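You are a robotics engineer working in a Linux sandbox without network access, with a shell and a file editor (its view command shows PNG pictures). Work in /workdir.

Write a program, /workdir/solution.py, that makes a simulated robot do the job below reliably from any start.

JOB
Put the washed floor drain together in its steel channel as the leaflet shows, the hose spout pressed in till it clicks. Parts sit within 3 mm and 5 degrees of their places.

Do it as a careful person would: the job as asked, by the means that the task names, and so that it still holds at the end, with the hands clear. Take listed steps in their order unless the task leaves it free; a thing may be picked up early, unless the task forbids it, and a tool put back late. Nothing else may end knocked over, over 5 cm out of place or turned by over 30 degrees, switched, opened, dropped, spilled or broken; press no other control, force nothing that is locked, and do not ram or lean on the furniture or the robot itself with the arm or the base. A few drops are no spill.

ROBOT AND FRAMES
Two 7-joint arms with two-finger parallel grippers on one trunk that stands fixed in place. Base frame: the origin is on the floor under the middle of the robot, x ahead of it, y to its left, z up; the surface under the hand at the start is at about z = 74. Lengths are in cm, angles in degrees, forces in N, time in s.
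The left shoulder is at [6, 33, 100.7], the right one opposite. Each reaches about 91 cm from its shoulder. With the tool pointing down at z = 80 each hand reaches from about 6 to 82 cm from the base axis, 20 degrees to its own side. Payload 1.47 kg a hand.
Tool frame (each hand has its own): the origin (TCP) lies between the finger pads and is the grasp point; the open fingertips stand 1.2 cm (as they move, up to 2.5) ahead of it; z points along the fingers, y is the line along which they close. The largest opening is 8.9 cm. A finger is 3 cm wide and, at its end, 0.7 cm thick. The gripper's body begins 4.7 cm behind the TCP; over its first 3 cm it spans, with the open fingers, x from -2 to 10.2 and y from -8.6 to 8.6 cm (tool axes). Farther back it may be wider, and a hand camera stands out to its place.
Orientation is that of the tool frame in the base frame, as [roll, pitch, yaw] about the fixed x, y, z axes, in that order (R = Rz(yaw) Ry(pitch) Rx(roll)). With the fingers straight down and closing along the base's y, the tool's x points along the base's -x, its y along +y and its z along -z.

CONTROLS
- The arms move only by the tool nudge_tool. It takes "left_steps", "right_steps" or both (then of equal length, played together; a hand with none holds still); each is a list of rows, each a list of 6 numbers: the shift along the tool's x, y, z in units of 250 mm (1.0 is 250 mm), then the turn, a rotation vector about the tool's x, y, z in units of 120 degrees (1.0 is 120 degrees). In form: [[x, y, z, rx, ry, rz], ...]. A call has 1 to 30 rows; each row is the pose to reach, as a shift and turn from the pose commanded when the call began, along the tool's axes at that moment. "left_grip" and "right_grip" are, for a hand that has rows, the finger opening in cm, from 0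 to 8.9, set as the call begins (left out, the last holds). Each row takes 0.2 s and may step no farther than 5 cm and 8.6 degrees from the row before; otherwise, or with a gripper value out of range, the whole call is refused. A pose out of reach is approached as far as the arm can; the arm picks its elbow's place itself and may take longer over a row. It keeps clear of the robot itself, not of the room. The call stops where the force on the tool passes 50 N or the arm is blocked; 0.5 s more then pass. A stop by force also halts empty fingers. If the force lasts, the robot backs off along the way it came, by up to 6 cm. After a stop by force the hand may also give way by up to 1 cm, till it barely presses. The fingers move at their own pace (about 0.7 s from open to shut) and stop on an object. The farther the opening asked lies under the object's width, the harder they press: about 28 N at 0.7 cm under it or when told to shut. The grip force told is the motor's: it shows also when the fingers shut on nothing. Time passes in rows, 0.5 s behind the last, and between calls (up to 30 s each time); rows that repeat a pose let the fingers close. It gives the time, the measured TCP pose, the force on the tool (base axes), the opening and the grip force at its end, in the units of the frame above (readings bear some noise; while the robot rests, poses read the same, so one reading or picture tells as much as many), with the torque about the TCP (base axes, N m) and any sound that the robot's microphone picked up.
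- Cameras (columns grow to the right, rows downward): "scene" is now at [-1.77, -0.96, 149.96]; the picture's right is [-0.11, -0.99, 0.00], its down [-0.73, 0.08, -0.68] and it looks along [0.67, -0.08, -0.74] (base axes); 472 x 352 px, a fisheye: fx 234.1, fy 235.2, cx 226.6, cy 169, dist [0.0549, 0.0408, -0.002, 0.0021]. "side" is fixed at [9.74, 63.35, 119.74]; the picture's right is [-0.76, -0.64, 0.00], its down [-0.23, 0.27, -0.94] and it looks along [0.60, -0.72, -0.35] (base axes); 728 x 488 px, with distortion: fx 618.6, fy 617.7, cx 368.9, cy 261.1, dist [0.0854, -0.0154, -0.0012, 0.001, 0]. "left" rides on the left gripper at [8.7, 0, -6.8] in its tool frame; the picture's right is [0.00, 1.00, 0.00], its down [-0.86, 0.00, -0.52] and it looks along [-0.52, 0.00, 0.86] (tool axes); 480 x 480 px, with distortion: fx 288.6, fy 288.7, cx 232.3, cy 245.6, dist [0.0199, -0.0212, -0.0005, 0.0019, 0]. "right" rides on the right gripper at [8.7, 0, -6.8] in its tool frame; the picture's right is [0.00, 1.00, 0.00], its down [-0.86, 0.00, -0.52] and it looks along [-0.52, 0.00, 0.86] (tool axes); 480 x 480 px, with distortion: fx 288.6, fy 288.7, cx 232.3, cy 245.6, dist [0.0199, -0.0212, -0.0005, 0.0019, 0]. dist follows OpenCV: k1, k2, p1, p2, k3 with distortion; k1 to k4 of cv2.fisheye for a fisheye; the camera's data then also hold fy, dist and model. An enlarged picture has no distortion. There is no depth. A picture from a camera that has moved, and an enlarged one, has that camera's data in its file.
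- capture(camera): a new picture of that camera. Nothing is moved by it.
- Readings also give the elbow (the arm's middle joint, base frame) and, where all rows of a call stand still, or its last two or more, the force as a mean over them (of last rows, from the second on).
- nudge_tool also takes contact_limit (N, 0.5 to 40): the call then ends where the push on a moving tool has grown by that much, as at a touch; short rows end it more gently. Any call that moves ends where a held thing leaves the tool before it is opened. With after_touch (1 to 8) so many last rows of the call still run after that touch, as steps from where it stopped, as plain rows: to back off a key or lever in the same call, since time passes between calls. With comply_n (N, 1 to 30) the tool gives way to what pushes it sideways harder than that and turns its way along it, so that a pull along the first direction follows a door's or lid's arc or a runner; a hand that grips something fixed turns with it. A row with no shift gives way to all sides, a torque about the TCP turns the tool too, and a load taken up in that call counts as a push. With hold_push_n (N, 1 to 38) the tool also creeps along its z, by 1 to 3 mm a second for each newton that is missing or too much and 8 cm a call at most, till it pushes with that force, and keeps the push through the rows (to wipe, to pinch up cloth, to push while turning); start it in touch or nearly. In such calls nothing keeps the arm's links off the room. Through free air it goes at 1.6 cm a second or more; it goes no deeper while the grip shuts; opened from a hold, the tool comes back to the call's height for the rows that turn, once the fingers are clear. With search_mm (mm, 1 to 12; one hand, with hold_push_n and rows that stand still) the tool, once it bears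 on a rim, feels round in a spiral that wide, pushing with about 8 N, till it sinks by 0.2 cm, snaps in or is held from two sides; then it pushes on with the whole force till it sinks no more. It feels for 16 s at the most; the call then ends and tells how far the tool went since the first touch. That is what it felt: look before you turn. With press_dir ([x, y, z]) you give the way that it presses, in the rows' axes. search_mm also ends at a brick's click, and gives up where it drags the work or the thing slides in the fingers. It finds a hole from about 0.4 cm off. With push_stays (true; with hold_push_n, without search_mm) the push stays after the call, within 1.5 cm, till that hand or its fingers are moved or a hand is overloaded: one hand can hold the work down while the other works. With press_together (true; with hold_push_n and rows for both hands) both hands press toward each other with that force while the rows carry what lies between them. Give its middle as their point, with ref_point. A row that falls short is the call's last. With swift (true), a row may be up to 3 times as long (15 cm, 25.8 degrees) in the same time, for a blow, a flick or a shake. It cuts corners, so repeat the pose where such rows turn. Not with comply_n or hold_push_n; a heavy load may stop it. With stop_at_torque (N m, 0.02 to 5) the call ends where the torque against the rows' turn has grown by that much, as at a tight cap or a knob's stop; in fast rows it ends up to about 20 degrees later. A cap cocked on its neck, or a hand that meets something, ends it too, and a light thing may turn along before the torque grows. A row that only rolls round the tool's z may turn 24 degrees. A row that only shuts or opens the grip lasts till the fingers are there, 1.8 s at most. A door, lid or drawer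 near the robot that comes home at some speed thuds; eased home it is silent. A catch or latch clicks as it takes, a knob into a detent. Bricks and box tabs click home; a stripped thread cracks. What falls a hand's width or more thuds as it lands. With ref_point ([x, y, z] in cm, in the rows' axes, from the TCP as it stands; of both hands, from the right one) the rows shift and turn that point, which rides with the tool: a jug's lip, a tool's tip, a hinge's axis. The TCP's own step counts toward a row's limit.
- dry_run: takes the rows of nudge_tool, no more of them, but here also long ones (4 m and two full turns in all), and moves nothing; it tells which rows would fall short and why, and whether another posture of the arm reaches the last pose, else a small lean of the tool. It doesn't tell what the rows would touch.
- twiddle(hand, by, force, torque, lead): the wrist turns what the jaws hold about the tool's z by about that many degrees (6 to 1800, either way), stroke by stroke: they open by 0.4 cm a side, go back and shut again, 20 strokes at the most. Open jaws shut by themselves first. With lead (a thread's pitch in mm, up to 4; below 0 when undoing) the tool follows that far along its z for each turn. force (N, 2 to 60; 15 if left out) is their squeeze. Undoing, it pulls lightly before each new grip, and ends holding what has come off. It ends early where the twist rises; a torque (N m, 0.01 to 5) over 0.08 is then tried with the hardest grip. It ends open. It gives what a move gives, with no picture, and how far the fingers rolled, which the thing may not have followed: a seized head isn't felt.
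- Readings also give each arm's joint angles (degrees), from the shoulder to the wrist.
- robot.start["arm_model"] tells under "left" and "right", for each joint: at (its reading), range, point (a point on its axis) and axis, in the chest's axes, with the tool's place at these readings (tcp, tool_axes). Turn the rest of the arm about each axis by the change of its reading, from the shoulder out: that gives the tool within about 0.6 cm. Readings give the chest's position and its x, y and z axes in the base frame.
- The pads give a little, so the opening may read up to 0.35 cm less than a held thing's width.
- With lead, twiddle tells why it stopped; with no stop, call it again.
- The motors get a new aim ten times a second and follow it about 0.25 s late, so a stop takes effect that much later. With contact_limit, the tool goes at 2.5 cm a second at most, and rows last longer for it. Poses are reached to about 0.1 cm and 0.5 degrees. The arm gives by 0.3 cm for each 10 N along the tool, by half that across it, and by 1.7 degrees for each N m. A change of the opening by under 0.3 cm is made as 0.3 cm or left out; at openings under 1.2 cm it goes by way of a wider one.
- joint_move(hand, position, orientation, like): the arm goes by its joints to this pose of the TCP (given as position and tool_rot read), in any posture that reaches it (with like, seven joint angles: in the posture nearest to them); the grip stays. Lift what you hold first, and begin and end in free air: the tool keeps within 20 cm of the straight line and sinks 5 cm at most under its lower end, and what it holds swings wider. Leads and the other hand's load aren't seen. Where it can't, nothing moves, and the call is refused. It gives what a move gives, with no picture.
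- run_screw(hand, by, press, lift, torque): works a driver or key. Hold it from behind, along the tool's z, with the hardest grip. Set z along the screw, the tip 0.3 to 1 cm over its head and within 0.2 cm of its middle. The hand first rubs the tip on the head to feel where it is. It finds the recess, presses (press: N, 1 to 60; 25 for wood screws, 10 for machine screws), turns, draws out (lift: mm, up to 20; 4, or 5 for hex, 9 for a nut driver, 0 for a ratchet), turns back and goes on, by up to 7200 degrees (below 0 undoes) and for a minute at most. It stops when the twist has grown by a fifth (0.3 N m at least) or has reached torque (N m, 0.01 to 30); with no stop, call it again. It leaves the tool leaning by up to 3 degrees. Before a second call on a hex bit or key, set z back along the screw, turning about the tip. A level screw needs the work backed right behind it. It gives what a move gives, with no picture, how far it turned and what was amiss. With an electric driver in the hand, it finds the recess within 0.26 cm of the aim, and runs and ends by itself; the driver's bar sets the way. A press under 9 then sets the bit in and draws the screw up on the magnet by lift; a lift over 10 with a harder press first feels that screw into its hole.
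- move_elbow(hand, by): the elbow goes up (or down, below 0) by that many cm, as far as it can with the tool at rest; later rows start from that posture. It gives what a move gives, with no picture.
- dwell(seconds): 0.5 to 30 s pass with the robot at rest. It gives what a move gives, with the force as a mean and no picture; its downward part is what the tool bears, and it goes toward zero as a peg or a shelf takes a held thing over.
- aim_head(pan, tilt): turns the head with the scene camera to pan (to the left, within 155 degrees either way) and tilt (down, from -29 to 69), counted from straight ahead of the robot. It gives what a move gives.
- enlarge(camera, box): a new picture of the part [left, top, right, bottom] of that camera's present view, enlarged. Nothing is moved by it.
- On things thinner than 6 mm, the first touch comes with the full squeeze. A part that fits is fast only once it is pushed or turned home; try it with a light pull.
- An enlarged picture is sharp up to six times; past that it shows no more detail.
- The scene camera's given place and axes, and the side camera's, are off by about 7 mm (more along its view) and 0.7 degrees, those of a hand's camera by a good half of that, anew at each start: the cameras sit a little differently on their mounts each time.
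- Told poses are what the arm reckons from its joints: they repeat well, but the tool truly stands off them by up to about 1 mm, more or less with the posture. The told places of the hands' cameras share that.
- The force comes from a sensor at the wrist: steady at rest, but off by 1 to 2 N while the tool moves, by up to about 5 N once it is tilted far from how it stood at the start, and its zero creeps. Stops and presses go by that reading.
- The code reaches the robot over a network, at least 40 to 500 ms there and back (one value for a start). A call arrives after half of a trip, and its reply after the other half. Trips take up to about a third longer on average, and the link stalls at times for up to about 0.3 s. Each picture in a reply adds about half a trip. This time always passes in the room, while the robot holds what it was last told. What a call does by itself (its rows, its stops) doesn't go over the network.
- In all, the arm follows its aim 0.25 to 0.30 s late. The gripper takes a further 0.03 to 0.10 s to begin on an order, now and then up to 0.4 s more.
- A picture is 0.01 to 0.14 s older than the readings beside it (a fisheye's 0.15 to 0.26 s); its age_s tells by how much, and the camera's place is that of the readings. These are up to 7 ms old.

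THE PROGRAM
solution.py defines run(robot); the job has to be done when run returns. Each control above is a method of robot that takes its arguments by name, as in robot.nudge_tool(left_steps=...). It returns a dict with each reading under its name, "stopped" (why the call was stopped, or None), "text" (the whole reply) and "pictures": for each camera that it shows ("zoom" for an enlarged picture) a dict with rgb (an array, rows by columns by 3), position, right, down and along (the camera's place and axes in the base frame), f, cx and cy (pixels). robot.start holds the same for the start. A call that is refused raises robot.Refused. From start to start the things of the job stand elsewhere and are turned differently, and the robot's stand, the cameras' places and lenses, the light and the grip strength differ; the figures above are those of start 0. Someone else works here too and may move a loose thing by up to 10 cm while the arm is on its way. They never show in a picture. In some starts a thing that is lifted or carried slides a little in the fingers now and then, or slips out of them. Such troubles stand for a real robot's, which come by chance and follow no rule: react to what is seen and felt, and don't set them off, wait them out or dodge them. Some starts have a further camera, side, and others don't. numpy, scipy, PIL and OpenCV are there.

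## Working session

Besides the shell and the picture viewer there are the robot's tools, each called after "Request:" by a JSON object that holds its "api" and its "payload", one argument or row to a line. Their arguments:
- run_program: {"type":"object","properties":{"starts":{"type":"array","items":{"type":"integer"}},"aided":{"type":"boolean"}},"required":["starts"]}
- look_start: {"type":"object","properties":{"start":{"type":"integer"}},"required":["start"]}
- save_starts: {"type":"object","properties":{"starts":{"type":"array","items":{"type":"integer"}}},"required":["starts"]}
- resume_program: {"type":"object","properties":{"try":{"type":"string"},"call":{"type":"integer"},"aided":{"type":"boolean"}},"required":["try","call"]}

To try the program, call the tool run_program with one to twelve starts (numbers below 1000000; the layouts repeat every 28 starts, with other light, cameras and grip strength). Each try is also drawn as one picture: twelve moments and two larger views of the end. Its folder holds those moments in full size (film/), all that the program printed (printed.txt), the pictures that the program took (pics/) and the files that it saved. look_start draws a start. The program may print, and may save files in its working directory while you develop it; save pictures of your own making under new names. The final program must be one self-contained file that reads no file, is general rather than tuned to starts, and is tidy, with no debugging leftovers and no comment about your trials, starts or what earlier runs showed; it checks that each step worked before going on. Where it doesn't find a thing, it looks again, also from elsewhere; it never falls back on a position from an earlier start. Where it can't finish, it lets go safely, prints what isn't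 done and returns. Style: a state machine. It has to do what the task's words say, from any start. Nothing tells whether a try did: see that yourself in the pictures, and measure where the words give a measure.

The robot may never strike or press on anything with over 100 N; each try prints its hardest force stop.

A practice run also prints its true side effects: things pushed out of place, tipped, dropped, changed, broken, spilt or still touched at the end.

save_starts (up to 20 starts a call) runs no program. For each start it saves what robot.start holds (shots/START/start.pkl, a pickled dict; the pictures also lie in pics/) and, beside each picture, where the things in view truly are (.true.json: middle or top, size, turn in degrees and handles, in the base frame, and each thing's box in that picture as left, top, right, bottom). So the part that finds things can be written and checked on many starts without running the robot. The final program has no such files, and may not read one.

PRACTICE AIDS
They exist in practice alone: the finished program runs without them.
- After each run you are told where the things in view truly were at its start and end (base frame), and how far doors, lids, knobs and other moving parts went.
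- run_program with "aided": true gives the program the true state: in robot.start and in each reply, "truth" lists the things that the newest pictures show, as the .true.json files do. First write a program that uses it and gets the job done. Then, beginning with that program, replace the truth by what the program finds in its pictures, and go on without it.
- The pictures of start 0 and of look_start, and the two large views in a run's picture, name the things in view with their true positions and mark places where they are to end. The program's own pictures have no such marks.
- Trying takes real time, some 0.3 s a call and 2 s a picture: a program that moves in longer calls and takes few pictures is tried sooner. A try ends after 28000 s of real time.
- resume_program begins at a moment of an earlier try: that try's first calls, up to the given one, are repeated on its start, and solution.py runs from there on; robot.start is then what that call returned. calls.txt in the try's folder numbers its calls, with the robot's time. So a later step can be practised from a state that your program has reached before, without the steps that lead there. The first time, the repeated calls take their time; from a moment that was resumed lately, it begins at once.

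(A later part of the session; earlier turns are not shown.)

Request:
{"api": "run_program", "payload": {
  "starts": [17,47,42,43,44,46,48,49,50,51,52,53]
}}

```text
start 17: the program ran to its end; ended at 887 s after 433 calls; force stops 0; side effects: none; picture: runs/041_start17/film.png
truly, at the start (base frame, cm): drain channel middle [56.6, 0.0, 79.3], turned -177.0 degrees; drain seal middle [60.4, 32.7, 75.2], turned -26.0 degrees; odour trap middle [69.6, 28.3, 76.7], turned -153.0 degrees; dip tube middle [63.6, 18.3, 76.4], turned 71.0 degrees; hair basket middle [75.7, 11.8, 75.4], turned 62.0 degrees; hair comb middle [48.9, -13.3, 75.1], turned -62.0 degrees; hair comb middle [47.4, -42.9, 75.1], turned 5.0 degrees; drain grate middle [76.6, -37.9, 75.0], turned -90.0 degrees; hose spout middle [61.4, -29.1, 75.8], turned -155.0 degrees
truly, at the end (base frame, cm): drain channel middle [56.6, 0.0, 79.3], turned -177.0 degrees; drain seal middle [56.6, 0.0, 78.9], turned -95.0 degrees; odour trap middle [56.6, 0.0, 78.4], turned -175.0 degrees; dip tube middle [56.7, -0.1, 79.4], turned 75.0 degrees; hair basket middle [56.7, 0.0, 82.5], turned 55.0 degrees; hair comb middle [47.8, -0.5, 82.6], turned -177.0 degrees; hair comb middle [65.4, 0.3, 82.6], turned 3.0 degrees; drain grate middle [56.6, -0.1, 85.0], turned 2.0 degrees; hose spout middle [56.6, -0.1, 87.7], turned -72.0 degrees
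The seal sits within 0.6 mm and 0.6 degrees of its place.
The odour trap sits within 0.8 mm and 0.6 degrees of its place.
The dip tube sits within 0.9 mm and 0.5 degrees of its place.
The hair basket sits within 1.4 mm and 0.8 degrees of its place.
The hair comb sits within 1.3 mm and 1.1 degrees of its place.
The hair comb sits within 1.6 mm and 1.1 degrees of its place.
The grate sits within 1.1 mm and 0.6 degrees of its place.
The hose spout sits within 0.1 mm and 0.0 degrees of its place.
The drain is put together.
real 1264 s, calls 433, pictures 130

start 47: the program ran to its end; ended at 1508 s after 688 calls; force stops 0; side effects: none; picture: runs/041_start47/film.png
truly, at the start (base frame, cm): drain channel middle [66.5, -10.3, 79.3], turned 122.0 degrees; drain seal middle [89.0, 8.9, 75.2], turned -95.0 degrees; odour trap middle [53.1, 34.4, 76.7], turned -66.0 degrees; dip tube middle [73.0, 10.1, 76.4], turned -79.0 degrees; hair basket middle [70.4, 23.2, 75.4], turned 112.0 degrees; hair comb middle [67.1, -32.5, 75.1], turned 71.0 degrees; hair comb middle [59.2, -48.0, 75.1], turned 32.0 degrees; drain grate middle [90.2, -44.2, 75.0], turned -151.0 degrees; hose spout middle [69.5, -44.7, 75.8], turned -34.0 degrees
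truly, at the end (base frame, cm): drain channel middle [71.5, -10.8, 79.3], turned 123.0 degrees; drain seal middle [71.6, -10.7, 78.9], turned -142.0 degrees; odour trap middle [71.5, -10.7, 78.4], turned 17.0 degrees; dip tube middle [71.6, -10.8, 79.4], turned 174.0 degrees; hair basket middle [71.6, -10.8, 82.5], turned 135.0 degrees; hair comb middle [76.3, -18.1, 82.6], turned 123.0 degrees; hair comb middle [66.8, -3.3, 82.6], turned 123.0 degrees; drain grate middle [56.7, 5.2, 75.0], turned -140.0 degrees; hose spout middle [56.7, 5.2, 77.7], turned 1.0 degrees; floor drain leaflet middle [103.5, -1.2, 87.3], turned -90.0 degrees
SEAT: the channel is not where it was
The seal sits within 0.6 mm and 0.3 degrees of its place.
PICK: the odour trap has slipped out of the fingers
The odour trap sits within 0.4 mm and 0.5 degrees of its place.
PICK: the dip tube has slipped out of the fingers
The dip tube sits within 0.5 mm and 0.2 degrees of its place.
The hair basket sits within 0.9 mm and 0.2 degrees of its place.
The hair comb sits within 0.1 mm and 0.3 degrees of its place.
The hair comb sits within 1.6 mm and 0.9 degrees of its place.
The grate sits within 0.9 mm and 1.3 degrees of its place.
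CHECK: the channel is not where it was
RECOVER: the channel does not show
      ^^^^^^^^^^^^^^^^^^^^^^^^^^^^^^
SystemError: dev abort

real 1938 s, calls 688, pictures 188

start 42: the program ran to its end; ended at 1046 s after 477 calls; force stops 0; side effects: none; picture: runs/041_start42/film.png
truly, at the start (base frame, cm): drain channel middle [63.2, 13.2, 79.3], turned -180.0 degrees; drain seal middle [41.3, 18.1, 75.2], turned 18.0 degrees; odour trap middle [73.7, 38.2, 76.7], turned -75.0 degrees; dip tube middle [73.3, 48.1, 76.4], turned -105.0 degrees; hair basket middle [67.7, 26.5, 75.4], turned -95.0 degrees; hair comb middle [57.7, -3.7, 75.1], turned 71.0 degrees; hair comb middle [73.2, -0.4, 75.1], turned -93.0 degrees; drain grate middle [85.0, -23.9, 75.0], turned 111.0 degrees; hose spout middle [66.7, -32.8, 75.8], turned -58.0 degrees
truly, at the end (base frame, cm): drain channel middle [63.2, 13.2, 79.3], turned -180.0 degrees; drain seal middle [63.3, 13.2, 78.9], turned 51.0 degrees; odour trap middle [63.2, 13.2, 78.4], turned -139.0 degrees; dip tube middle [63.3, 13.2, 79.4], turned -113.0 degrees; hair basket middle [63.3, 13.3, 82.5], turned -95.0 degrees; hair comb middle [72.0, 13.2, 82.6], turned 0.0 degrees; hair comb middle [54.4, 13.2, 82.6], turned 0.0 degrees; drain grate middle [63.3, 13.3, 85.0], turned -180.0 degrees; hose spout middle [63.3, 13.3, 87.7], turned 7.0 degrees
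The seal sits within 0.4 mm and 0.3 degrees of its place.
PICK: the odour trap is not where it was
The odour trap sits within 0.4 mm and 0.4 degrees of its place.
The dip tube sits within 0.8 mm and 0.3 degrees of its place.
The hair basket sits within 1.0 mm and 0.6 degrees of its place.
The hair comb sits within 1.7 mm and 0.9 degrees of its place.
The hair comb sits within 1.3 mm and 1.0 degrees of its place.
The grate sits within 0.8 mm and 0.9 degrees of its place.
SEAT: the hose spout has slipped out of the fingers
The hose spout sits within 0.2 mm and 0.2 degrees of its place.
The drain is put together.
real 1446 s, calls 477, pictures 139

start 43: the program ran to its end; ended at 1104 s after 483 calls; force stops 0; side effects: none; picture: runs/041_start43/film.png
truly, at the start (base frame, cm): drain channel middle [43.6, -1.0, 79.3], turned 26.0 degrees; drain seal middle [59.2, 45.6, 75.2], turned -145.0 degrees; odour trap middle [52.0, 34.3, 76.7], turned -45.0 degrees; dip tube middle [67.7, 3.0, 76.4], turned 137.0 degrees; hair basket middle [65.9, 27.2, 75.4], turned 35.0 degrees; hair comb middle [44.8, -18.9, 75.1], turned -83.0 degrees; hair comb middle [44.1, -28.0, 75.1], turned -121.0 degrees; drain grate middle [70.7, -18.9, 75.0], turned -73.0 degrees; hose spout middle [53.2, -43.0, 75.8], turned -146.0 degrees
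truly, at the end (base frame, cm): drain channel middle [43.6, -1.0, 79.3], turned 26.0 degrees; drain seal middle [43.7, -1.1, 78.9], turned 161.0 degrees; odour trap middle [43.7, -1.0, 78.4], turned -66.0 degrees; dip tube middle [43.7, -1.1, 79.4], turned 143.0 degrees; hair basket middle [43.7, -1.1, 82.5], turned 28.0 degrees; hair comb middle [35.7, -5.0, 82.6], turned -154.0 degrees; hair comb middle [51.6, 2.8, 82.6], turned -154.0 degrees; drain grate middle [43.7, -1.1, 85.0], turned 26.0 degrees; hose spout middle [43.7, -1.1, 87.7], turned -49.0 degrees
PICK: the seal is not where it was
The seal sits within 0.6 mm and 0.1 degrees of its place.
The odour trap sits within 0.6 mm and 0.2 degrees of its place.
The dip tube sits within 0.7 mm and 0.5 degrees of its place.
The hair basket sits within 1.3 mm and 0.4 degrees of its place.
The hair comb sits within 0.8 mm and 1.1 degrees of its place.
The hair comb sits within 1.0 mm and 1.1 degrees of its place.
The grate sits within 0.9 mm and 0.2 degrees of its place.
The hose spout sits within 0.2 mm and 0.1 degrees of its place.
The drain is put together.
real 1473 s, calls 483, pictures 139

start 44: the program ran to its end; ended at 943 s after 439 calls; force stops 0; side effects: none; picture: runs/041_start44/film.png
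truly, at the start (base frame, cm): drain channel middle [64.9, 8.1, 79.3], turned -91.0 degrees; drain seal middle [41.6, 10.4, 75.2], turned -109.0 degrees; odour trap middle [74.5, 49.3, 76.7], turned 120.0 degrees; dip tube middle [62.8, 36.6, 76.4], turned -112.0 degrees; hair basket middle [81.2, 11.9, 75.4], turned -62.0 degrees; hair comb middle [51.6, 0.3, 75.1], turned -110.0 degrees; hair comb middle [62.0, -41.3, 75.1], turned -94.0 degrees; drain grate middle [80.1, -12.0, 75.0], turned -83.0 degrees; hose spout middle [59.9, -23.2, 75.8], turned 21.0 degrees
truly, at the end (base frame, cm): drain channel middle [64.9, 8.1, 79.3], turned -91.0 degrees; drain seal middle [64.9, 8.1, 78.9], turned -77.0 degrees; odour trap middle [64.9, 8.2, 78.4], turned 114.0 degrees; dip tube middle [64.9, 8.1, 79.4], turned -132.0 degrees; hair basket middle [64.9, 8.1, 82.5], turned -3.0 degrees; hair comb middle [65.0, 16.9, 82.6], turned -91.0 degrees; hair comb middle [64.8, -0.6, 82.6], turned -91.0 degrees; drain grate middle [64.9, 8.1, 85.0], turned -91.0 degrees; hose spout middle [64.9, 8.1, 87.7], turned -76.0 degrees
The seal sits within 0.7 mm and 0.3 degrees of its place.
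The odour trap sits within 0.5 mm and 0.3 degrees of its place.
PICK: the dip tube is not where it was
The dip tube sits within 0.7 mm and 0.4 degrees of its place.
The hair basket sits within 0.5 mm and 0.4 degrees of its place.
The hair comb sits within 0.4 mm and 0.2 degrees of its place.
The hair comb sits within 0.9 mm and 0.4 degrees of its place.
The grate sits within 0.8 mm and 0.2 degrees of its place.
The hose spout sits within 0.4 mm and 0.0 degrees of its place.
The drain is put together.
real 1387 s, calls 439, pictures 135

start 46: the program ran to its end; ended at 1131 s after 515 calls; force stops 0; side effects: none; picture: runs/041_start46/film.png
truly, at the start (base frame, cm): drain channel middle [50.2, -2.0, 79.3], turned 167.0 degrees; drain seal middle [70.6, 25.0, 75.2], turned -164.0 degrees; odour trap middle [65.8, 38.5, 76.7], turned 174.0 degrees; dip tube middle [55.4, 25.2, 76.4], turned -22.0 degrees; hair basket middle [53.8, 42.8, 75.4], turned 173.0 degrees; hair comb middle [69.9, 8.9, 75.1], turned 1.0 degrees; hair comb middle [54.5, -15.7, 75.1], turned -83.0 degrees; drain grate middle [75.1, -18.3, 75.0], turned -94.0 degrees; hose spout middle [42.4, -23.5, 75.8], turned 123.0 degrees
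truly, at the end (base frame, cm): drain channel middle [50.2, -2.0, 79.3], turned 167.0 degrees; drain seal middle [50.2, -2.1, 78.9], turned 128.0 degrees; odour trap middle [50.2, -2.1, 78.3], turned -171.0 degrees; dip tube middle [50.3, -2.1, 79.4], turned -31.0 degrees; hair basket middle [50.3, -2.1, 82.4], turned 174.0 degrees; hair comb middle [41.6, -0.1, 82.6], turned -13.0 degrees; hair comb middle [58.7, -4.1, 82.6], turned 167.0 degrees; drain grate middle [50.2, -2.0, 85.0], turned -13.0 degrees; hose spout middle [50.2, -2.0, 87.7], turned 80.0 degrees
PICK: the seal is not where it was
The seal sits within 0.6 mm and 0.1 degrees of its place.
The odour trap sits within 1.0 mm and 0.3 degrees of its place.
The dip tube sits within 1.5 mm and 0.3 degrees of its place.
SEAT: the hair basket does not show in the fingers
INSPECT: the hair basket does not show in the fingers
INSPECT: the hair basket does not show in the fingers
The hair basket sits within 1.6 mm and 0.4 degrees of its place.
The hair comb sits within 0.4 mm and 0.3 degrees of its place.
The hair comb sits within 1.3 mm and 1.1 degrees of its place.
PICK: the grate has slipped out of the fingers
The grate sits within 0.6 mm and 0.6 degrees of its place.
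The hose spout sits within 0.6 mm and 0.5 degrees of its place.
The drain is put together.
real 1554 s, calls 515, pictures 157

start 48: the program ran to its end; ended at 786 s after 392 calls; force stops 0; side effects: none; picture: runs/041_start48/film.png
truly, at the start (base frame, cm): drain channel middle [50.6, -1.3, 79.3], turned -159.0 degrees; drain seal middle [66.4, 14.5, 75.2], turned 174.0 degrees; odour trap middle [84.6, 30.5, 76.7], turned -173.0 degrees; dip tube middle [78.1, 22.1, 76.4], turned 143.0 degrees; hair basket middle [49.7, 14.7, 75.4], turned 108.0 degrees; hair comb middle [76.1, -43.3, 75.1], turned 113.0 degrees; hair comb middle [59.7, -40.1, 75.1], turned 71.0 degrees; drain grate middle [75.3, -24.1, 75.0], turned 87.0 degrees; hose spout middle [62.3, -33.2, 75.8], turned -113.0 degrees
truly, at the end (base frame, cm): drain channel middle [50.6, -1.3, 79.3], turned -159.0 degrees; drain seal middle [50.6, -1.3, 78.9], turned 147.0 degrees; odour trap middle [50.6, -1.2, 78.4], turned 105.0 degrees; dip tube middle [50.6, -1.2, 79.4], turned 157.0 degrees; hair basket middle [50.6, -1.2, 82.5], turned 103.0 degrees; hair comb middle [42.3, -4.4, 82.6], turned -159.0 degrees; hair comb middle [58.8, 1.9, 82.6], turned 21.0 degrees; drain grate middle [50.6, -1.3, 85.0], turned -159.0 degrees; hose spout middle [50.6, -1.3, 87.7], turned -99.0 degrees
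The seal sits within 0.4 mm and 1.0 degrees of its place.
The odour trap sits within 0.7 mm and 1.1 degrees of its place.
The dip tube sits within 0.6 mm and 1.1 degrees of its place.
The hair basket sits within 1.1 mm and 0.9 degrees of its place.
The hair comb sits within 0.9 mm and 0.5 degrees of its place.
The hair comb sits within 0.8 mm and 0.7 degrees of its place.
The grate sits within 0.6 mm and 0.3 degrees of its place.
The hose spout sits within 0.2 mm and 0.1 degrees of its place.
The drain is put together.
real 1164 s, calls 392, pictures 122

start 49: the program ran to its end; ended at 860 s after 401 calls; force stops 0; side effects: none; picture: runs/041_start49/film.png
truly, at the start (base frame, cm): drain channel middle [48.5, -9.6, 79.3], turned -122.0 degrees; drain seal middle [69.4, 5.1, 75.2], turned -17.0 degrees; odour trap middle [44.7, 20.8, 76.7], turned 149.0 degrees; dip tube middle [60.6, 17.4, 76.4], turned -17.0 degrees; hair basket middle [75.5, 35.4, 75.4], turned -1.0 degrees; hair comb middle [53.7, -28.5, 75.1], turned 95.0 degrees; hair comb middle [69.4, -7.6, 75.1], turned 47.0 degrees; drain grate middle [82.4, -31.3, 75.0], turned -2.0 degrees; hose spout middle [59.9, -44.5, 75.8], turned 160.0 degrees
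truly, at the end (base frame, cm): drain channel middle [48.5, -9.6, 79.3], turned -122.0 degrees; drain seal middle [48.6, -9.6, 78.9], turned -55.0 degrees; odour trap middle [48.6, -9.6, 78.3], turned 120.0 degrees; dip tube middle [48.6, -9.7, 79.4], turned -18.0 degrees; hair basket middle [48.6, -9.7, 82.4], turned -8.0 degrees; hair comb middle [53.2, -2.1, 82.6], turned 58.0 degrees; hair comb middle [44.0, -17.1, 82.6], turned 59.0 degrees; drain grate middle [48.6, -9.6, 85.0], turned 58.0 degrees; hose spout middle [48.6, -9.6, 87.7], turned -61.0 degrees
The seal sits within 0.9 mm and 0.1 degrees of its place.
The odour trap sits within 0.5 mm and 0.2 degrees of its place.
The dip tube sits within 0.5 mm and 0.4 degrees of its place.
The hair basket sits within 1.1 mm and 0.3 degrees of its place.
The hair comb sits within 0.5 mm and 0.9 degrees of its place.
The hair comb sits within 0.7 mm and 0.8 degrees of its place.
The grate sits within 0.4 mm and 0.2 degrees of its place.
The hose spout sits within 0.2 mm and 0.0 degrees of its place.
The drain is put together.
real 1206 s, calls 401, pictures 122

start 50: the program ran to its end; ended at 837 s after 401 calls; force stops 0; side effects: none; picture: runs/041_start50/film.png
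truly, at the start (base frame, cm): drain channel middle [61.1, 10.8, 79.3], turned 4.0 degrees; drain seal middle [61.0, 25.4, 75.2], turned 45.0 degrees; odour trap middle [62.4, 40.4, 76.7], turned -18.0 degrees; dip tube middle [52.2, 40.9, 76.4], turned -33.0 degrees; hair basket middle [78.2, 27.7, 75.4], turned -110.0 degrees; hair comb middle [59.6, -12.7, 75.1], turned 45.0 degrees; hair comb middle [48.5, -37.9, 75.1], turned -4.0 degrees; drain grate middle [80.5, -30.8, 75.0], turned 21.0 degrees; hose spout middle [55.3, -26.1, 75.8], turned 175.0 degrees
truly, at the end (base frame, cm): drain channel middle [61.1, 10.8, 79.3], turned 4.0 degrees; drain seal middle [61.1, 10.8, 78.9], turned -10.0 degrees; odour trap middle [61.1, 10.8, 78.3], turned -51.0 degrees; dip tube middle [61.2, 10.8, 79.4], turned -29.0 degrees; hair basket middle [61.2, 10.9, 82.4], turned -115.0 degrees; hair comb middle [52.4, 10.2, 82.6], turned -175.0 degrees; hair comb middle [69.9, 11.5, 82.6], turned 5.0 degrees; drain grate middle [61.2, 10.9, 85.0], turned 4.0 degrees; hose spout middle [61.2, 10.9, 87.7], turned -55.0 degrees
The seal sits within 0.6 mm and 0.4 degrees of its place.
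The odour trap sits within 0.1 mm and 0.3 degrees of its place.
The dip tube sits within 0.7 mm and 0.5 degrees of its place.
The hair basket sits within 0.7 mm and 0.1 degrees of its place.
The hair comb sits within 1.0 mm and 1.2 degrees of its place.
The hair comb sits within 0.6 mm and 0.9 degrees of its place.
The grate sits within 1.1 mm and 0.6 degrees of its place.
The hose spout sits within 0.5 mm and 0.2 degrees of its place.
The drain is put together.
real 1168 s, calls 401, pictures 122

start 51: the program ran to its end; ended at 810 s after 404 calls; force stops 0; side effects: none; picture: runs/041_start51/film.png
truly, at the start (base frame, cm): drain channel middle [53.8, 1.7, 79.3], turned 24.0 degrees; drain seal middle [69.5, 40.7, 75.2], turned -69.0 degrees; odour trap middle [86.3, 33.1, 76.7], turned 54.0 degrees; dip tube middle [53.1, 29.8, 76.4], turned 147.0 degrees; hair basket middle [62.3, 22.2, 75.4], turned 109.0 degrees; hair comb middle [75.7, -32.6, 75.1], turned 159.0 degrees; hair comb middle [66.6, -19.4, 75.1], turned -129.0 degrees; drain grate middle [88.8, -35.0, 75.0], turned -78.0 degrees; hose spout middle [47.5, -36.1, 75.8], turned -151.0 degrees
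truly, at the end (base frame, cm): drain channel middle [53.8, 1.7, 79.3], turned 24.0 degrees; drain seal middle [53.8, 1.7, 78.9], turned -115.0 degrees; odour trap middle [53.8, 1.7, 78.3], turned -27.0 degrees; dip tube middle [53.9, 1.7, 79.4], turned 145.0 degrees; hair basket middle [53.9, 1.7, 82.4], turned 108.0 degrees; hair comb middle [61.8, 5.4, 82.6], turned -156.0 degrees; hair comb middle [45.8, -2.0, 82.6], turned -156.0 degrees; drain grate middle [53.8, 1.7, 85.0], turned 24.0 degrees; hose spout middle [53.8, 1.7, 87.7], turned -81.0 degrees
The seal sits within 0.6 mm and 0.0 degrees of its place.
The odour trap sits within 0.5 mm and 0.0 degrees of its place.
The dip tube sits within 0.7 mm and 0.2 degrees of its place.
The hair basket sits within 0.8 mm and 0.5 degrees of its place.
The hair comb sits within 0.8 mm and 1.0 degrees of its place.
The hair comb sits within 1.0 mm and 1.5 degrees of its place.
The grate sits within 0.7 mm and 0.6 degrees of its place.
The hose spout sits within 0.2 mm and 0.1 degrees of its place.
The drain is put together.
real 1179 s, calls 404, pictures 125

start 52: the program ran to its end; ended at 989 s after 466 calls; force stops 0; side effects: none; picture: runs/041_start52/film.png
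truly, at the start (base frame, cm): drain channel middle [62.7, 6.9, 79.3], turned 95.0 degrees; drain seal middle [68.1, 29.5, 75.2], turned 127.0 degrees; odour trap middle [75.3, 45.2, 76.7], turned 115.0 degrees; dip tube middle [43.0, 33.1, 76.4], turned -29.0 degrees; hair basket middle [77.7, 10.6, 75.4], turned -115.0 degrees; hair comb middle [61.5, -21.1, 75.1], turned 10.0 degrees; hair comb middle [63.0, -40.0, 75.1], turned -13.0 degrees; drain grate middle [78.9, -24.5, 75.0], turned -97.0 degrees; hose spout middle [52.6, -33.5, 75.8], turned 144.0 degrees
truly, at the end (base frame, cm): drain channel middle [62.7, 6.9, 79.3], turned 95.0 degrees; drain seal middle [62.7, 6.9, 78.9], turned 138.0 degrees; odour trap middle [62.7, 6.9, 78.3], turned 114.0 degrees; dip tube middle [62.7, 6.9, 79.4], turned -35.0 degrees; hair basket middle [62.7, 6.9, 82.4], turned -111.0 degrees; hair comb middle [61.9, 15.6, 82.6], turned -85.0 degrees; hair comb middle [63.4, -1.8, 82.6], turned -84.0 degrees; drain grate middle [62.7, 6.8, 85.0], turned -85.0 degrees; hose spout middle [62.7, 6.8, 87.7], turned -68.0 degrees
PICK: the seal is not where it was
The seal sits within 0.6 mm and 0.1 degrees of its place.
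The odour trap sits within 0.4 mm and 0.2 degrees of its place.
The dip tube sits within 0.8 mm and 0.4 degrees of its place.
The hair basket sits within 0.7 mm and 0.6 degrees of its place.
The hair comb sits within 0.9 mm and 0.4 degrees of its place.
The hair comb sits within 0.6 mm and 0.5 degrees of its place.
The grate sits within 0.5 mm and 0.3 degrees of its place.
The hose spout sits within 0.4 mm and 0.2 degrees of its place.
The drain is put together.
real 1392 s, calls 466, pictures 142

start 53: the program ran to its end; ended at 856 s after 427 calls; force stops 0; side effects: none; picture: runs/041_start53/film.png
truly, at the start (base frame, cm): drain channel middle [49.8, 8.5, 79.3], turned -28.0 degrees; drain seal middle [74.3, 14.2, 75.2], turned 91.0 degrees; odour trap middle [72.5, 24.4, 76.7], turned 179.0 degrees; dip tube middle [78.9, 48.8, 76.4], turned 28.0 degrees; hair basket middle [59.2, 38.5, 75.4], turned -39.0 degrees; hair comb middle [65.6, -15.3, 75.1], turned 49.0 degrees; hair comb middle [51.5, -20.4, 75.1], turned 78.0 degrees; drain grate middle [83.8, -22.8, 75.0], turned -89.0 degrees; hose spout middle [66.0, -34.1, 75.8], turned 22.0 degrees
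truly, at the end (base frame, cm): drain channel middle [49.8, 8.5, 79.3], turned -28.0 degrees; drain seal middle [49.8, 8.5, 78.9], turned 91.0 degrees; odour trap middle [49.9, 8.5, 78.3], turned -171.0 degrees; dip tube middle [49.9, 8.5, 79.4], turned 43.0 degrees; hair basket middle [49.9, 8.5, 82.4], turned -34.0 degrees; hair comb middle [42.0, 12.7, 82.6], turned 152.0 degrees; hair comb middle [57.5, 4.4, 82.6], turned 152.0 degrees; drain grate middle [49.8, 8.5, 85.0], turned -28.0 degrees; hose spout middle [49.8, 8.5, 87.7], turned -71.0 degrees
The seal sits within 0.8 mm and 0.3 degrees of its place.
PICK: the odour trap is not where it was
The odour trap sits within 0.7 mm and 0.4 degrees of its place.
The dip tube sits within 0.6 mm and 0.5 degrees of its place.
The hair basket sits within 1.1 mm and 0.2 degrees of its place.
The hair comb sits within 0.5 mm and 0.7 degrees of its place.
The hair comb sits within 0.7 mm and 0.5 degrees of its place.
The grate sits within 1.0 mm and 0.2 degrees of its place.
The hose spout sits within 0.5 mm and 0.1 degrees of its place.
The drain is put together.
real 1240 s, calls 427, pictures 136
```

```bash
cd /workdir/runs/041_start47; n=$(grep -n "NEXT_PART grate" log.txt | tail -1 | cut -d: -f1); tail -n +$n log.txt | cut -c1-260 | head -190
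```

```text
NEXT_PART grate real 1295 call 445
FIND hose spout real 1295 call 445
  c446 nudge r n8 t930 [ 66.65 -26.4   94.88] F [-0.3  0.   0.3] w 4.75 0.1 q [ 20  25  -8  91 -21  62  85] 
  c447 nudge r n8 t932 [ 68.16 -46.23  89.73] F [-0.6 -0.1  0.2] w 4.75 0.1 q [-6 36 -9 78  6 66 74] 
    v124 J1.88 J0.95 0.58 0.56 0.57 0.19 0.17 0.57 J1.88 J1.87 J1.88 J1.28 J1.16 J1.88 
  c449 nudge r n9 t937 [ 69.36 -44.94  89.71] F [ 0.  -0.1  0.5] w 4.75 0.1 q [-11  39   1  74  -1  68  23] 
  c450 nudge r n9 t940 [ 70.44 -44.07  89.78] F [-0.3 -0.1  0.3] w 4.75 0.0 q [-16  41   9  71  -6  69 -22] 
    v125 0.10 0.13 J1.80 J1.03 J0.57 J0.84 0.52 0.51 0.51 0.51 J1.81 J1.80 J1.79 J1.79 
PLAN hose spout real 1311 call 451
  -> PICK right cost 12.16 grip [-0.93  0.    1.3 ] lean 105 w 4.2
PICK hose spout real 1320 call 451
  c452 nudge r n9 t952 [ 68.04 -44.53  90.08] F [-0.2  0.2  0.5] w 5.98 0.0 q [-11  34   0  81  -1  64  21] 
    v126 0.56 
  c454 nudge r n20 L6 t957 [ 68.04 -44.42  80.26] F [-0.3  0.1  0.5] w 5.98 0.0 q [-10  41   0  87   0  52  21] 
    v127 0.65 
  c456 nudge r n10 L6 t960 [ 68.15 -44.51  77.3 ] F [-0.2  0.   0.2] w 5.98 0.0 q [-10  44   0  87   0  48  21] 
    v128 0.64 
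  c458 nudge r n4 t962 [ 68.14 -44.51  77.28] F [-0.5  0.1  0.4] w 4.03 22.7 q [-10  44   0  86   0  49  21] 
  c459 nudge r n6 L12 t963 [ 68.13 -44.52  79.31] F [-0.3  0.1  0.1] w 4.03 22.3 q [-10  42   0  86   0  52  21] 
  c460 nudge r n7 t966 [ 68.09 -44.48  90.1 ] F [-0.3 -0.1 -0.3] w 4.03 22.3 q [-10  34   0  80   0  65  21] 
INSPECT hose spout real 1342 call 460
  -> PUT_DOWN right cost 12.15 grip [-0.9   0.02  1.23] lean 104 w 4.2
    v129 0.64 
PUT_DOWN hose spout real 1344 call 461
  c462 nudge r n13 t971 [ 61.4  -19.87  90.42] F [-0.1  0.   0. ] w 4.03 22.6 q [ 9 22  6 99 -3 59 41] 
  c463 nudge r n13 t974 [46.73 -3.42 90.1 ] F [0.1 0.  0.2] w 4.03 22.5 q [ 23  10  14 116  -4  54  60] 
  c464 nudge r n24 L5 t979 [46.8  -3.58 78.29] F [-0.1 -0.3  0. ] w 4.03 22.1 q [ 24  23  12 121  -8  37  62] 
  c465 nudge r n8 L4 t982 [46.73 -3.43 77.27] F [-0.1  0.   0.5] w 4.03 22.6 q [ 25  24  12 121  -9  35  63] row 8 (right hand): TOUCH; the commanded pose now lies on the row's line, as far along as 
  c466 nudge r n4 t983 [46.74 -3.43 77.27] F [-0.2  0.   0.4] w 4.97 0.0 q [ 25  24  12 121  -9  35  63] 
  c467 nudge r n3 t984 [46.76 -3.54 80.26] F [-0.4 -0.1  0.3] w 4.97 0.1 q [ 24  20  12 120  -7  40  62] 
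    v130 0.62 0.17 
  c469 nudge r n6 t987 [46.71 -3.56 90.05] F [0.  0.1 0.3] w 4.97 0.1 q [ 23  10  14 116  -3  54  59] 
FIND hose spout real 1370 call 469
  c470 nudge r n3 t988 [48.96 -4.61 89.8 ] F [0.  0.  0.1] w 4.97 0.0 q [ 22  13  12 113  -4  55  66] 
    v131 0.18 0.20 0.61 0.11 J1.02 J1.13 J1.96 J0.68 
  c472 nudge r n10 t992 [48.07 -2.77 89.71] F [-0.1 -0.2  0.2] w 4.97 0.0 q [ 18  14  19 112  -6  54   9] 
  c473 nudge r n9 t994 [47.56 -1.51 89.76] F [0.2 0.  0.4] w 4.97 0.0 q [ 14  15  24 111  -7  55 -33] 
    v132 0.57 0.14 0.13 0.10 J1.90 J0.93 J0.81 J0.57 
PLAN hose spout real 1379 call 474
  -> PICK left cost 5.62 grip [-0.93  0.    1.3 ] lean 105 w 4.2
PICK hose spout real 1383 call 474
  c475 nudge r n11 t1003 [ 48.68 -31.69 100.76] F [-0.4 -0.3  0.2] w 4.97 0.0 q [ -4 -12   6 124  -1  64 -37] 
  c476 nudge r n11 t1006 [ 30.04 -50.   107.98] F [-0.4  0.   0.3] w 4.97 0.1 q [-24 -48 -12 140  -1  74 -34] 
  c477 move_ r n0 t1007 [ 30.08 -49.98 107.98] F [-0.2  0.   0.2] w 4.97 0.2 q [-38 -47  -3 140   8  75 -42] 
  c478 nudge l n12 t1010 [ 51.21  24.24 101.18] F [ 1.3 -0.7  0.4] w 5.9 0.0 q [ -6  -8  16 119   3  63  -2] 
  c479 nudge l n12 t1013 [46.87 -3.39 89.71] F [ 0.4 -0.9  0.3] w 5.87 0.0 q [ 16  20  29 106 -12  56  30] 
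    v133 0.54 
  c481 nudge l n20 L6 t1018 [46.67 -3.5  79.95] F [ 0.5 -1.1  0.1] w 5.87 0.1 q [ 17  30  27 110 -20  44  35] 
    v134 0.60 
  c483 nudge l n10 L6 t1021 [46.87 -3.34 76.99] F [ 0.4 -0.9  0.2] w 5.9 0.0 q [ 18  33  25 111 -22  40  36] 
    v135 0.56 
  c485 nudge l n2 t1022 [46.85 -3.44 77.01] F [ 0.6 -1.   0.3] w 5.87 0.1 q [ 18  33  25 110 -22  40  37] 
  c486 nudge l n4 t1024 [46.84 -3.44 77.01] F [ 0.6 -0.9  0.3] w 4.03 27.1 q [ 18  33  25 110 -22  40  37] 
  c487 nudge l n6 L12 t1026 [46.8  -3.42 78.98] F [ 0.5 -1.1 -0.2] w 4.03 27.7 q [ 18  31  26 110 -20  43  36] 
  c488 nudge l n7 t1028 [46.84 -3.45 89.77] F [ 0.5 -1.  -0.4] w 4.03 27.8 q [ 15  20  30 106 -13  56  30] 
INSPECT hose spout real 1408 call 488
  -> HAND_OVER left cost 5.70 grip [-0.    0.    3.72] lean 0 w 4.2
    v136 0.61 
HAND_OVER hose spout real 1410 call 489
  c490 nudge l n12 t1032 [50.53  1.74 93.14] F [ 0.7 -1.  -1. ] w 4.03 27.4 q [ -9  32  41  92  11  74 -32] 
  c491 move_ l n0 t1033 [50.51  1.73 93.03] F [ 0.4 -1.  -1.2] w 4.03 27.4 q [ -3  29  32  92  16  75 -35] 
  c492 nudge l n12 t1036 [ 54.52   2.72 100.51] F [ 1.  -1.1 -1.5] w 4.03 27.4 q [-18  35  43  85  30  80 -76] 
  c493 move_ l n0 t1037 [ 54.53   2.73 100.5 ] F [ 0.9 -0.9 -1.3] w 4.03 27.8 q [-11  32  33  85  35  83 -79] 
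  c494 nudge r n10 t1040 [ 49.62 -27.69 107.68] F [ 0.1 -0.1  0.9] w 5.98 0.1 q [-21 -14   8 121  43  76 -14] 
  c495 nudge r n9 t1042 [ 54.53  -5.99 104.88] F [-0.7 -0.1  1.1] w 5.98 0.0 q [ -8  10  18 109  62  72   8] 
    v137 0.52 
    v138  
  c498 nudge r n14 L5 t1048 [ 54.52  -2.51 102.48] F [-0.4  0.   1.2] w 5.98 0.0 q [ -5  13  20 109  63  67   7] 
    v139 0.61 
    v140  
  c501 nudge r n10 L5 t1052 [ 54.08   0.06 101.02] F [-0.1 -0.3  1. ] w 5.98 0.0 q [ -3  15  21 109  64  63   7] 
  c502 nudge r n4 t1054 [ 54.11   0.05 101.07] F [0.5 0.  2.9] w 4.03 23.1 q [ -3  15  21 109  64  63   7] 
  c503 nudge l n4 t1055 [ 54.49   2.67 100.46] F [ 0.9 -0.9 -1. ] w 5.9 0.1 q [-11  32  33  85  35  83 -79] 
  c504 nudge l n5 t1057 [ 57.46   7.5  104.64] F [ 0.9 -0.8 -1. ] w 5.9 0.1 q [-14  36  32  72  33  93 -76] 
  c505 nudge l n10 t1060 [ 49.39  35.24 107.43] F [ 0.7 -1.  -0.2] w 5.98 0.1 q [-29  -7  15 108  21  83 -59] 
  c506 nudge l n10 t1063 [ 30.13  50.2  107.67] F [ 0.5 -1.1  0.4] w 5.98 0.0 q [-45 -46   1 140  12  76 -46] 
INSPECT hose spout real 1453 call 506
  -> SEAT right cost 1.10 grip [-0.04 -0.15  3.67] lean 1 w 4.2
    v141 0.67 
SEAT hose spout real 1455 call 507
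  c508 nudge r n8 t1066 [64.88 -5.29 94.88] F [-0.4  0.7  0.4] w 4.03 23.6 q [ 8 39 12 70 21 74 33] 
  c509 nudge r n8 t1068 [ 71.22 -10.79  91.57] F [-0.2  0.   0.5] w 4.03 23.1 q [19 53  0 46  1 82 46] 
    v142 0.52 0.65 
    v143  
  c512 nudge r n3 L5 t1071 [ 71.47 -10.66  90.63] F [-0.3  0.   0.6] w 4.03 23.0 q [18 53  0 48  1 79 46] 
    v144 0.66 
  c514 nudge r n11 L4.5 t1074 [ 71.55 -10.65  89.88] F [-0.6  0.1  0.3] w 4.03 23.0 q [18 53  0 49  1 78 46] row 9 (right hand): TOUCH; the commanded pose now lies on the row's line, as far along as 
  c515 nudge r n6 L11 t1077 [ 71.38 -10.7   88.96] F [-0.1  0.1  2. ] w 4.03 23.4 q [19 53  0 51  0 77 46] row 6 (right hand): TOUCH; the commanded pose now lies on the row's line, as far along as 
  c516 nudge r n4 t1078 [ 71.46 -10.7   88.96] F [-0.2  0.   0.1] w 5.0 0.2 q [19 53  0 50  0 77 46] 
  c517 nudge r n3 t1080 [ 71.44 -10.7   91.95] F [-0.2  0.1  0.3] w 5.0 0.2 q [19 53  0 45  1 82 46] 
    v145 0.64 0.21 
CHECK hose spout real 1485 call 518
  c519 nudge r n10 t1083 [62.77 -2.28 98.04] F [-0.3  0.1  0.1] w 5.0 0.1 q [ 57  33 -20  82 -37  67 100] 
    v146  
  c521 nudge r n9 t1085 [67.39 -6.99 99.33] F [0.2 0.  0.4] w 5.0 0.2 q [ 39  37 -18  65  -5  74 116] 
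  c522 nudge r n8 t1088 [ 71.42 -10.92 105.01] F [0.  0.1 0.7] w 5.0 0.1 q [ 22  40 -14  52  20  80 130] 
    v147 0.63 0.57 
PRESS hose spout real 1494 call 523
  c524 nudge r n12 t1092 [ 71.96 -11.22 100.43] F [-0.1  0.4  0.2] w 3.28 0.0 q [19 40 -4 57  7 74 59] 
  c525 nudge r n12 t1095 [ 72.04 -10.56  97.36] F [0.  0.  0.2] w 3.28 0.1 q [16 40  4 62 -3 68  3] 
    v148 0.70 
  c527 nudge r n18 L5 t1100 [ 72.13 -10.6   90.45] F [-0.4  0.1  0.4] w 3.28 0.0 q [16 42  4 70 -4 58  3] 
  c528 nudge r n2 t1101 [ 72.11 -10.6   90.51] F [-0.2  0.   0.5] w 3.28 0.1 q [16 41  4 71 -4 57  3] 
  c529 nudge r n15 L24 t1105 [ 72.24 -10.54  89.62] F [-7.8 -1.9 20.3] w 3.46 27.2 q [16 42  4 71 -4 57  3] 
  c530 nudge r n4 t1108 [ 72.33 -10.56  89.65] F [-0.2  0.   0.2] w 4.07 0.1 q [16 43  4 70 -3 57  3] 
  c531 nudge r n2 t1109 [ 72.1  -10.63  89.18] F [0.  0.2 4.3] w 4.18 1.4 q [16 42  4 72 -4 56  3] 
  c532 nudge r n2 t1110 [ 71.99 -10.6   90.1 ] F [-0.6  0.3  0.3] w 4.07 0.0 q [16 42  4 71 -4 58  3] 
  c533 nudge r n4 t1111 [ 72.   -10.6   90.11] F [-0.6  0.3  0.3] w 3.28 0.1 q [16 42  4 71 -4 58  3] 
  c534 nudge r n2 t1112 [ 72.13 -10.61  90.56] F [-0.5 -0.2  0.3] w 3.28 0.1 q [16 42  4 70 -4 59  3] 
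  c535 nudge r n19 L33 t1118 [ 72.23 -10.68  89.52] F [-12.2  -6.2  28.1] w 3.35 11.7 q [15 42  5 72 -3 55  2]  heard: snap
  c536 nudge r n4 t1120 [ 72.31 -10.6   89.51] F [-0.3 -0.4  0.1] w 4.07 0.2 q [15 42  5 72 -3 56  2] 
  c537 nudge r n2 t1121 [ 72.02 -10.62  88.52] F [0.  0.1 3.5] w 4.18 2.9 q [16 42  4 72 -4 55  3] 
  c538 nudge r n3 t1122 [ 72.08 -10.57  90.02] F [-0.3  0.1 -3.3] w 4.18 2.8 q [16 42  4 70 -4 58  3] 
  c539 nudge r n5 t1124 [ 72.05 -10.51  97.11] F [ 0.1  0.1 -2.8] w 4.18 1.8 q [16 40  4 62 -3 68  3] 
CHECK hose spout real 1550 call 539
  c540 nudge r n7 t1126 [66.18 -6.06 95.95] F [ 0.1 -0.3 -3.1] w 4.18 2.6 q [ 40  36 -11  73 -22  69  59] 
  c541 nudge r n7 t1128 [62.76 -2.23 98.15] F [-0.4 -0.4  0.3] w 4.07 0.0 q [ 57  33 -20  82 -37  68 100] 
    v149  
  c543 nudge r n9 t1131 [67.32 -6.96 99.08] F [-0.4  0.3  0.4] w 4.07 0.1 q [ 39  38 -18  65  -5  74 116] 
  c544 nudge r n8 t1133 [ 71.41 -11.03 104.93] F [-0.3  0.3  0.2] w 4.07 0.0 q [ 22  39 -14  52  20  80 130] 
  TROUBLE the channel is not where it was
    v150 0.20 
RECOVER hose spout real 1561 call 545
  c546 nudge r n4 t1135 [ 68.91 -15.64 108.22] F [0.  0.4 0.3] w 4.07 0.0 q [ 21  30 -15  61  19  81 126] 
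    v151 0.39 0.27 J1.58 J1.04 0.39 
  c548 nudge r n9 t1139 [ 58.45  -0.86 101.04] F [-0.2 -0.4  0.5] w 4.07 0.1 q [ 47  34 -13  65 -13  86 116] 
  c549 nudge r n8 t1141 [ 50.17   9.76 101.1 ] F [-0.1 -0.2  0.2] w 4.07 0.0 q [ 67  35 -11  70 -38  87 109] 
    v152 0.31 J1.26 J1.27 0.32 0.50 0.34 0.13 0.10 0.50 0.39 0.23 J0.81 J0.59 0.40 
  c551 nudge r n7 t1149 [ 65.16  -0.77 102.05] F [ 0.3 -0.3  0.2] w 4.07 0.0 q [ 36  41  -2  52 -18  83  47] 
  c552 nudge r n7 t1151 [ 74.86 -12.81 106.43] F [0.1 0.6 0.6] w 4.07 0.0 q [14 46  7 38 -6 81  3] 
    v153 0.26 0.30 J0.97 J1.10 0.30 
  c554 nudge r n13 t1156 [ 68.24 -30.26 101.11] F [-0.2  0.   0.6] w 4.07 0.0 q [-36  28  32  87  33  66 -96] 
  TROUBLE the channel does not show
    v154 0.42 0.29 J1.26 J1.11 0.42 
RECOVER hose spout real 1587 call 555
  c556 nudge r n2 t1158 [ 66.95 -28.26 100.93] F [-0.2 -0.1  0.7] w 4.07 0.1 q [-37  25  33  92  35  64 -97] 
    v155 0.21 0.47 J0.77 J1.28 0.47 
  c558 nudge r n10 t1162 [ 65.64 -16.9  105.75] F [0.1 0.1 0.1] w 4.07 0.0 q [ -16   27   36   75    1   75 -114] 
  c559 nudge r n9 t1165 [ 62.79  -8.82 115.08] F [-0.1 -0.2  0.2] w 4.07 0.0 q [   4   27   36   59  -27   89 -131] 
    v156 0.22 0.49 J0.93 J1.31 0.50 0.51 
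FIND hose spout real 1597 call 560
  c561 nudge r n9 t1168 [ 66.62 -15.58 102.08] F [-0.3 -0.1  1. ] w 4.07 0.0 q [ -14   40   35   62    4   84 -109] 
  c562 nudge r n8 t1171 [ 71.57 -23.19  97.98] F [0.  0.2 1. ] w 4.07 0.2 q [-26  46  34  66  22  75 -96] 
  c563 move_ r n0 t1172 [ 71.58 -23.19  98.  ] F [-0.3 -0.2  0.8] w 4.07 0.0 q [-21  44  26  66  28  76 -99] 
    v157 0.15 0.15 0.24 0.14 0.23 0.09 J1.08 J1.05 J1.04 J1.01 J1.07 J0.23 
  c565 nudge r n10 t1176 [ 69.82 -15.37  97.28] F [-0.6  0.4  0.6] w 4.07 0.0 q [   0   32   20   77   -7   63 -112] 
  c566 nudge r n9 t1179 [ 68.86  -8.43 104.62] F [-0.2  0.3  0.3] w 4.07 0.1 q [  12   23   19   83  -33   56 -122] 
    v158 0.11 0.18 0.10 0.18 J0.62 J0.81 J0.62 J0.82 
SEARCH hose spout real 1611 call 567
  c568 nudge r n13 t1184 [ 64.1  -13.46 100.63] F [-0.6  0.   0.3] w 4.07 0.1 q [  9  14  12 100 -13  50 -57] 
  c569 nudge r n13 t1188 [ 60.01 -18.61  98.16] F [-0.9  0.2  0.9] w 4.07 0.1 q [  7   5   6 114   6  45   0] 
  c570 nudge r n13 t1191 [ 55.86 -24.17  95.92] F [-0.5 -0.2  0.5] w 4.07 0.1 q [  3  -4   2 129  24  39  60] 
  c571 nudge r n12 t1194 [ 52.36 -28.65  94.14] F [-0.2 -0.3  0.5] w 4.07 0.2 q [ -2 -10   1 140  39  35 104] 
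    v159 0.00 0.00 0.23 0.00 J0.00 J0.00 J0.58 J0.00 
SEARCH hose spout real 1624 call 572
  c573 nudge r n11 t1199 [ 53.09 -14.92  94.48] F [-0.1  0.   0.4] w 4.07 0.0 q [  8   2  15 121 -10  49 103] 
  c574 nudge r n11 t1202 [ 56.13  -2.43 100.91] F [-0.2 -0.1  0.5] w 4.07 0.0 q [ 26  14  22 104 -56  65 103] 
    v160 J0.89 J1.10 J0.70 J0.82 J0.83 J0.87 J0.00 J0.00 J0.84 J0.85 J0.79 J0.63 J0.88 J0.87 
FIND hose spout real 1635 call 575
  c576 nudge r n8 t1210 [ 72.21 -10.89  94.02] F [-0.5  0.2  0.3] w 4.07 0.1 q [ 22  40  12  76 -58  65 102] 
    v161 0.33 0.21 0.18 0.15 0.12 0.13 J1.09 J1.01 J0.84 J0.93 J0.88 J0.78 
  c578 nudge r n10 t1215 [ 73.72 -16.86  93.84] F [-0.4 -0.1  0.1] w 4.07 0.0 q [  4  39  18  71 -23  61 120] 
  c579 nudge r n10 t1217 [ 78.79 -22.32 100.55] F [-0.3 -0.2  0.1] w 4.07 0.0 q [-11  39  23  68   6  53 136] 
    v162 0.14 0.16 0.12 0.13 J0.80 J0.88 J0.74 J0.77 
SEARCH hose spout real 1649 call 580
TAKE_STOCK hose spout real 1649 call 580
  c581 nudge r n13 t1222 [ 68.8  -29.53 107.84] F [ 0.1 -0.5  0.1] w 8.86 0.1 q [-35  11  38  99   5  44  56] 
  c582 nudge r n13 t1225 [ 56.   -38.01 111.06] F [-0.2  0.1  0.2] w 8.86 0.0 q [-38 -21  25 126  32  44 -39] 
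    v163  
  c584 nudge r n11 t1228 [ 29.94 -49.9  108.02] F [-0.1  0.2  0.3] w 8.86 0.0 q [-50 -47   4 140  14  77 -48] 
  c585 nudge l n11 t1232 [ 56.1   38.21 110.68] F [ 1.  -1.1  1.1] w 8.89 0.1 q [-30 -20  18 127  28  41 -37] 
    v164 J0.70 J0.61 0.15 0.11 0.12 0.17 0.16 0.14 J0.62 J0.62 J0.66 J0.63 J0.89 J0.60 
  c587 nudge l n8 t1240 [ 44.1   24.29 111.78] F [ 0.8 -1.   0.8] w 8.89 0.1 q [-31 -33  33 120  18  77  -3] 
  c588 move_ l n0 t1241 [ 44.15  24.24 111.72] F [ 1.  -1.   0.8] w 8.89 0.0 q [  1 -26  10 120   2  74  10] 
    v165  
  c590 nudge l n11 t1244 [ 30.28  50.15 107.69] F [ 0.9 -1.   0.8] w 8.89 0.1 q [-11 -50 -20 140  -9  75 -25] 
  c591 move_ l n0 t1245 [ 30.31  50.13 107.68] F [ 0.9 -1.1  0.6] w 8.89 0.1 q [-34 -46  -6 140   5  74 -40] 
  c592 nudge r n11 t1248 [ 44.02 -24.05 112.03] F [-0.2  0.1  0.5] w 8.86 0.2 q [-44 -38  40 118  25  80  -9] 
  c593 move_ r n0 t1249 [ 44.02 -24.1  112.01] F [-0.2  0.1  0.2] w 8.86 0.0 q [-13 -28  20 120   8  75   5] 
    v166 0.41 0.17 0.34 J0.35 J0.47 J0.53 J0.76 J0.97 J0.87 J0.53 J0.77 J0.97 J0.49 J0.88 
FIND hose spout real 1688 call 594
SEARCH hose spout real 1688 call 594
  c595 nudge r n13 t1264 [ 59.64 -15.65 105.51] F [-0.4  0.2  0. ] w 8.86 0.1 q [ -2   9  23  95  -6  66 -58] 
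  c596 nudge r n13 t1268 [67.28 -3.99 90.35] F [-0.3 -0.1  0.1] w 8.86 0.0 q [  12   42   26   73  -34   64 -105] 
    v167 0.00 0.00 0.00 0.00 0.00 0.00 J0.00 J0.00 J0.00 J0.00 J0.00 J0.00 J0.00 J0.00 
SEARCH hose spout real 1703 call 597
  c598 nudge r n10 t1274 [69.8  -6.81 91.82] F [-0.2  0.3  0.1] w 8.86 0.0 q [  9  42  20  70 -16  62 -56] 
  c599 nudge r n9 t1276 [72.48 -8.68 90.69] F [-0.2  0.3  0.4] w 8.86 0.1 q [  8  42  16  73  -5  53 -24] 
    v168 0.00 0.44 0.08 0.00 J0.00 J0.00 J0.00 J0.00 
SEARCH hose spout real 1711 call 600
```

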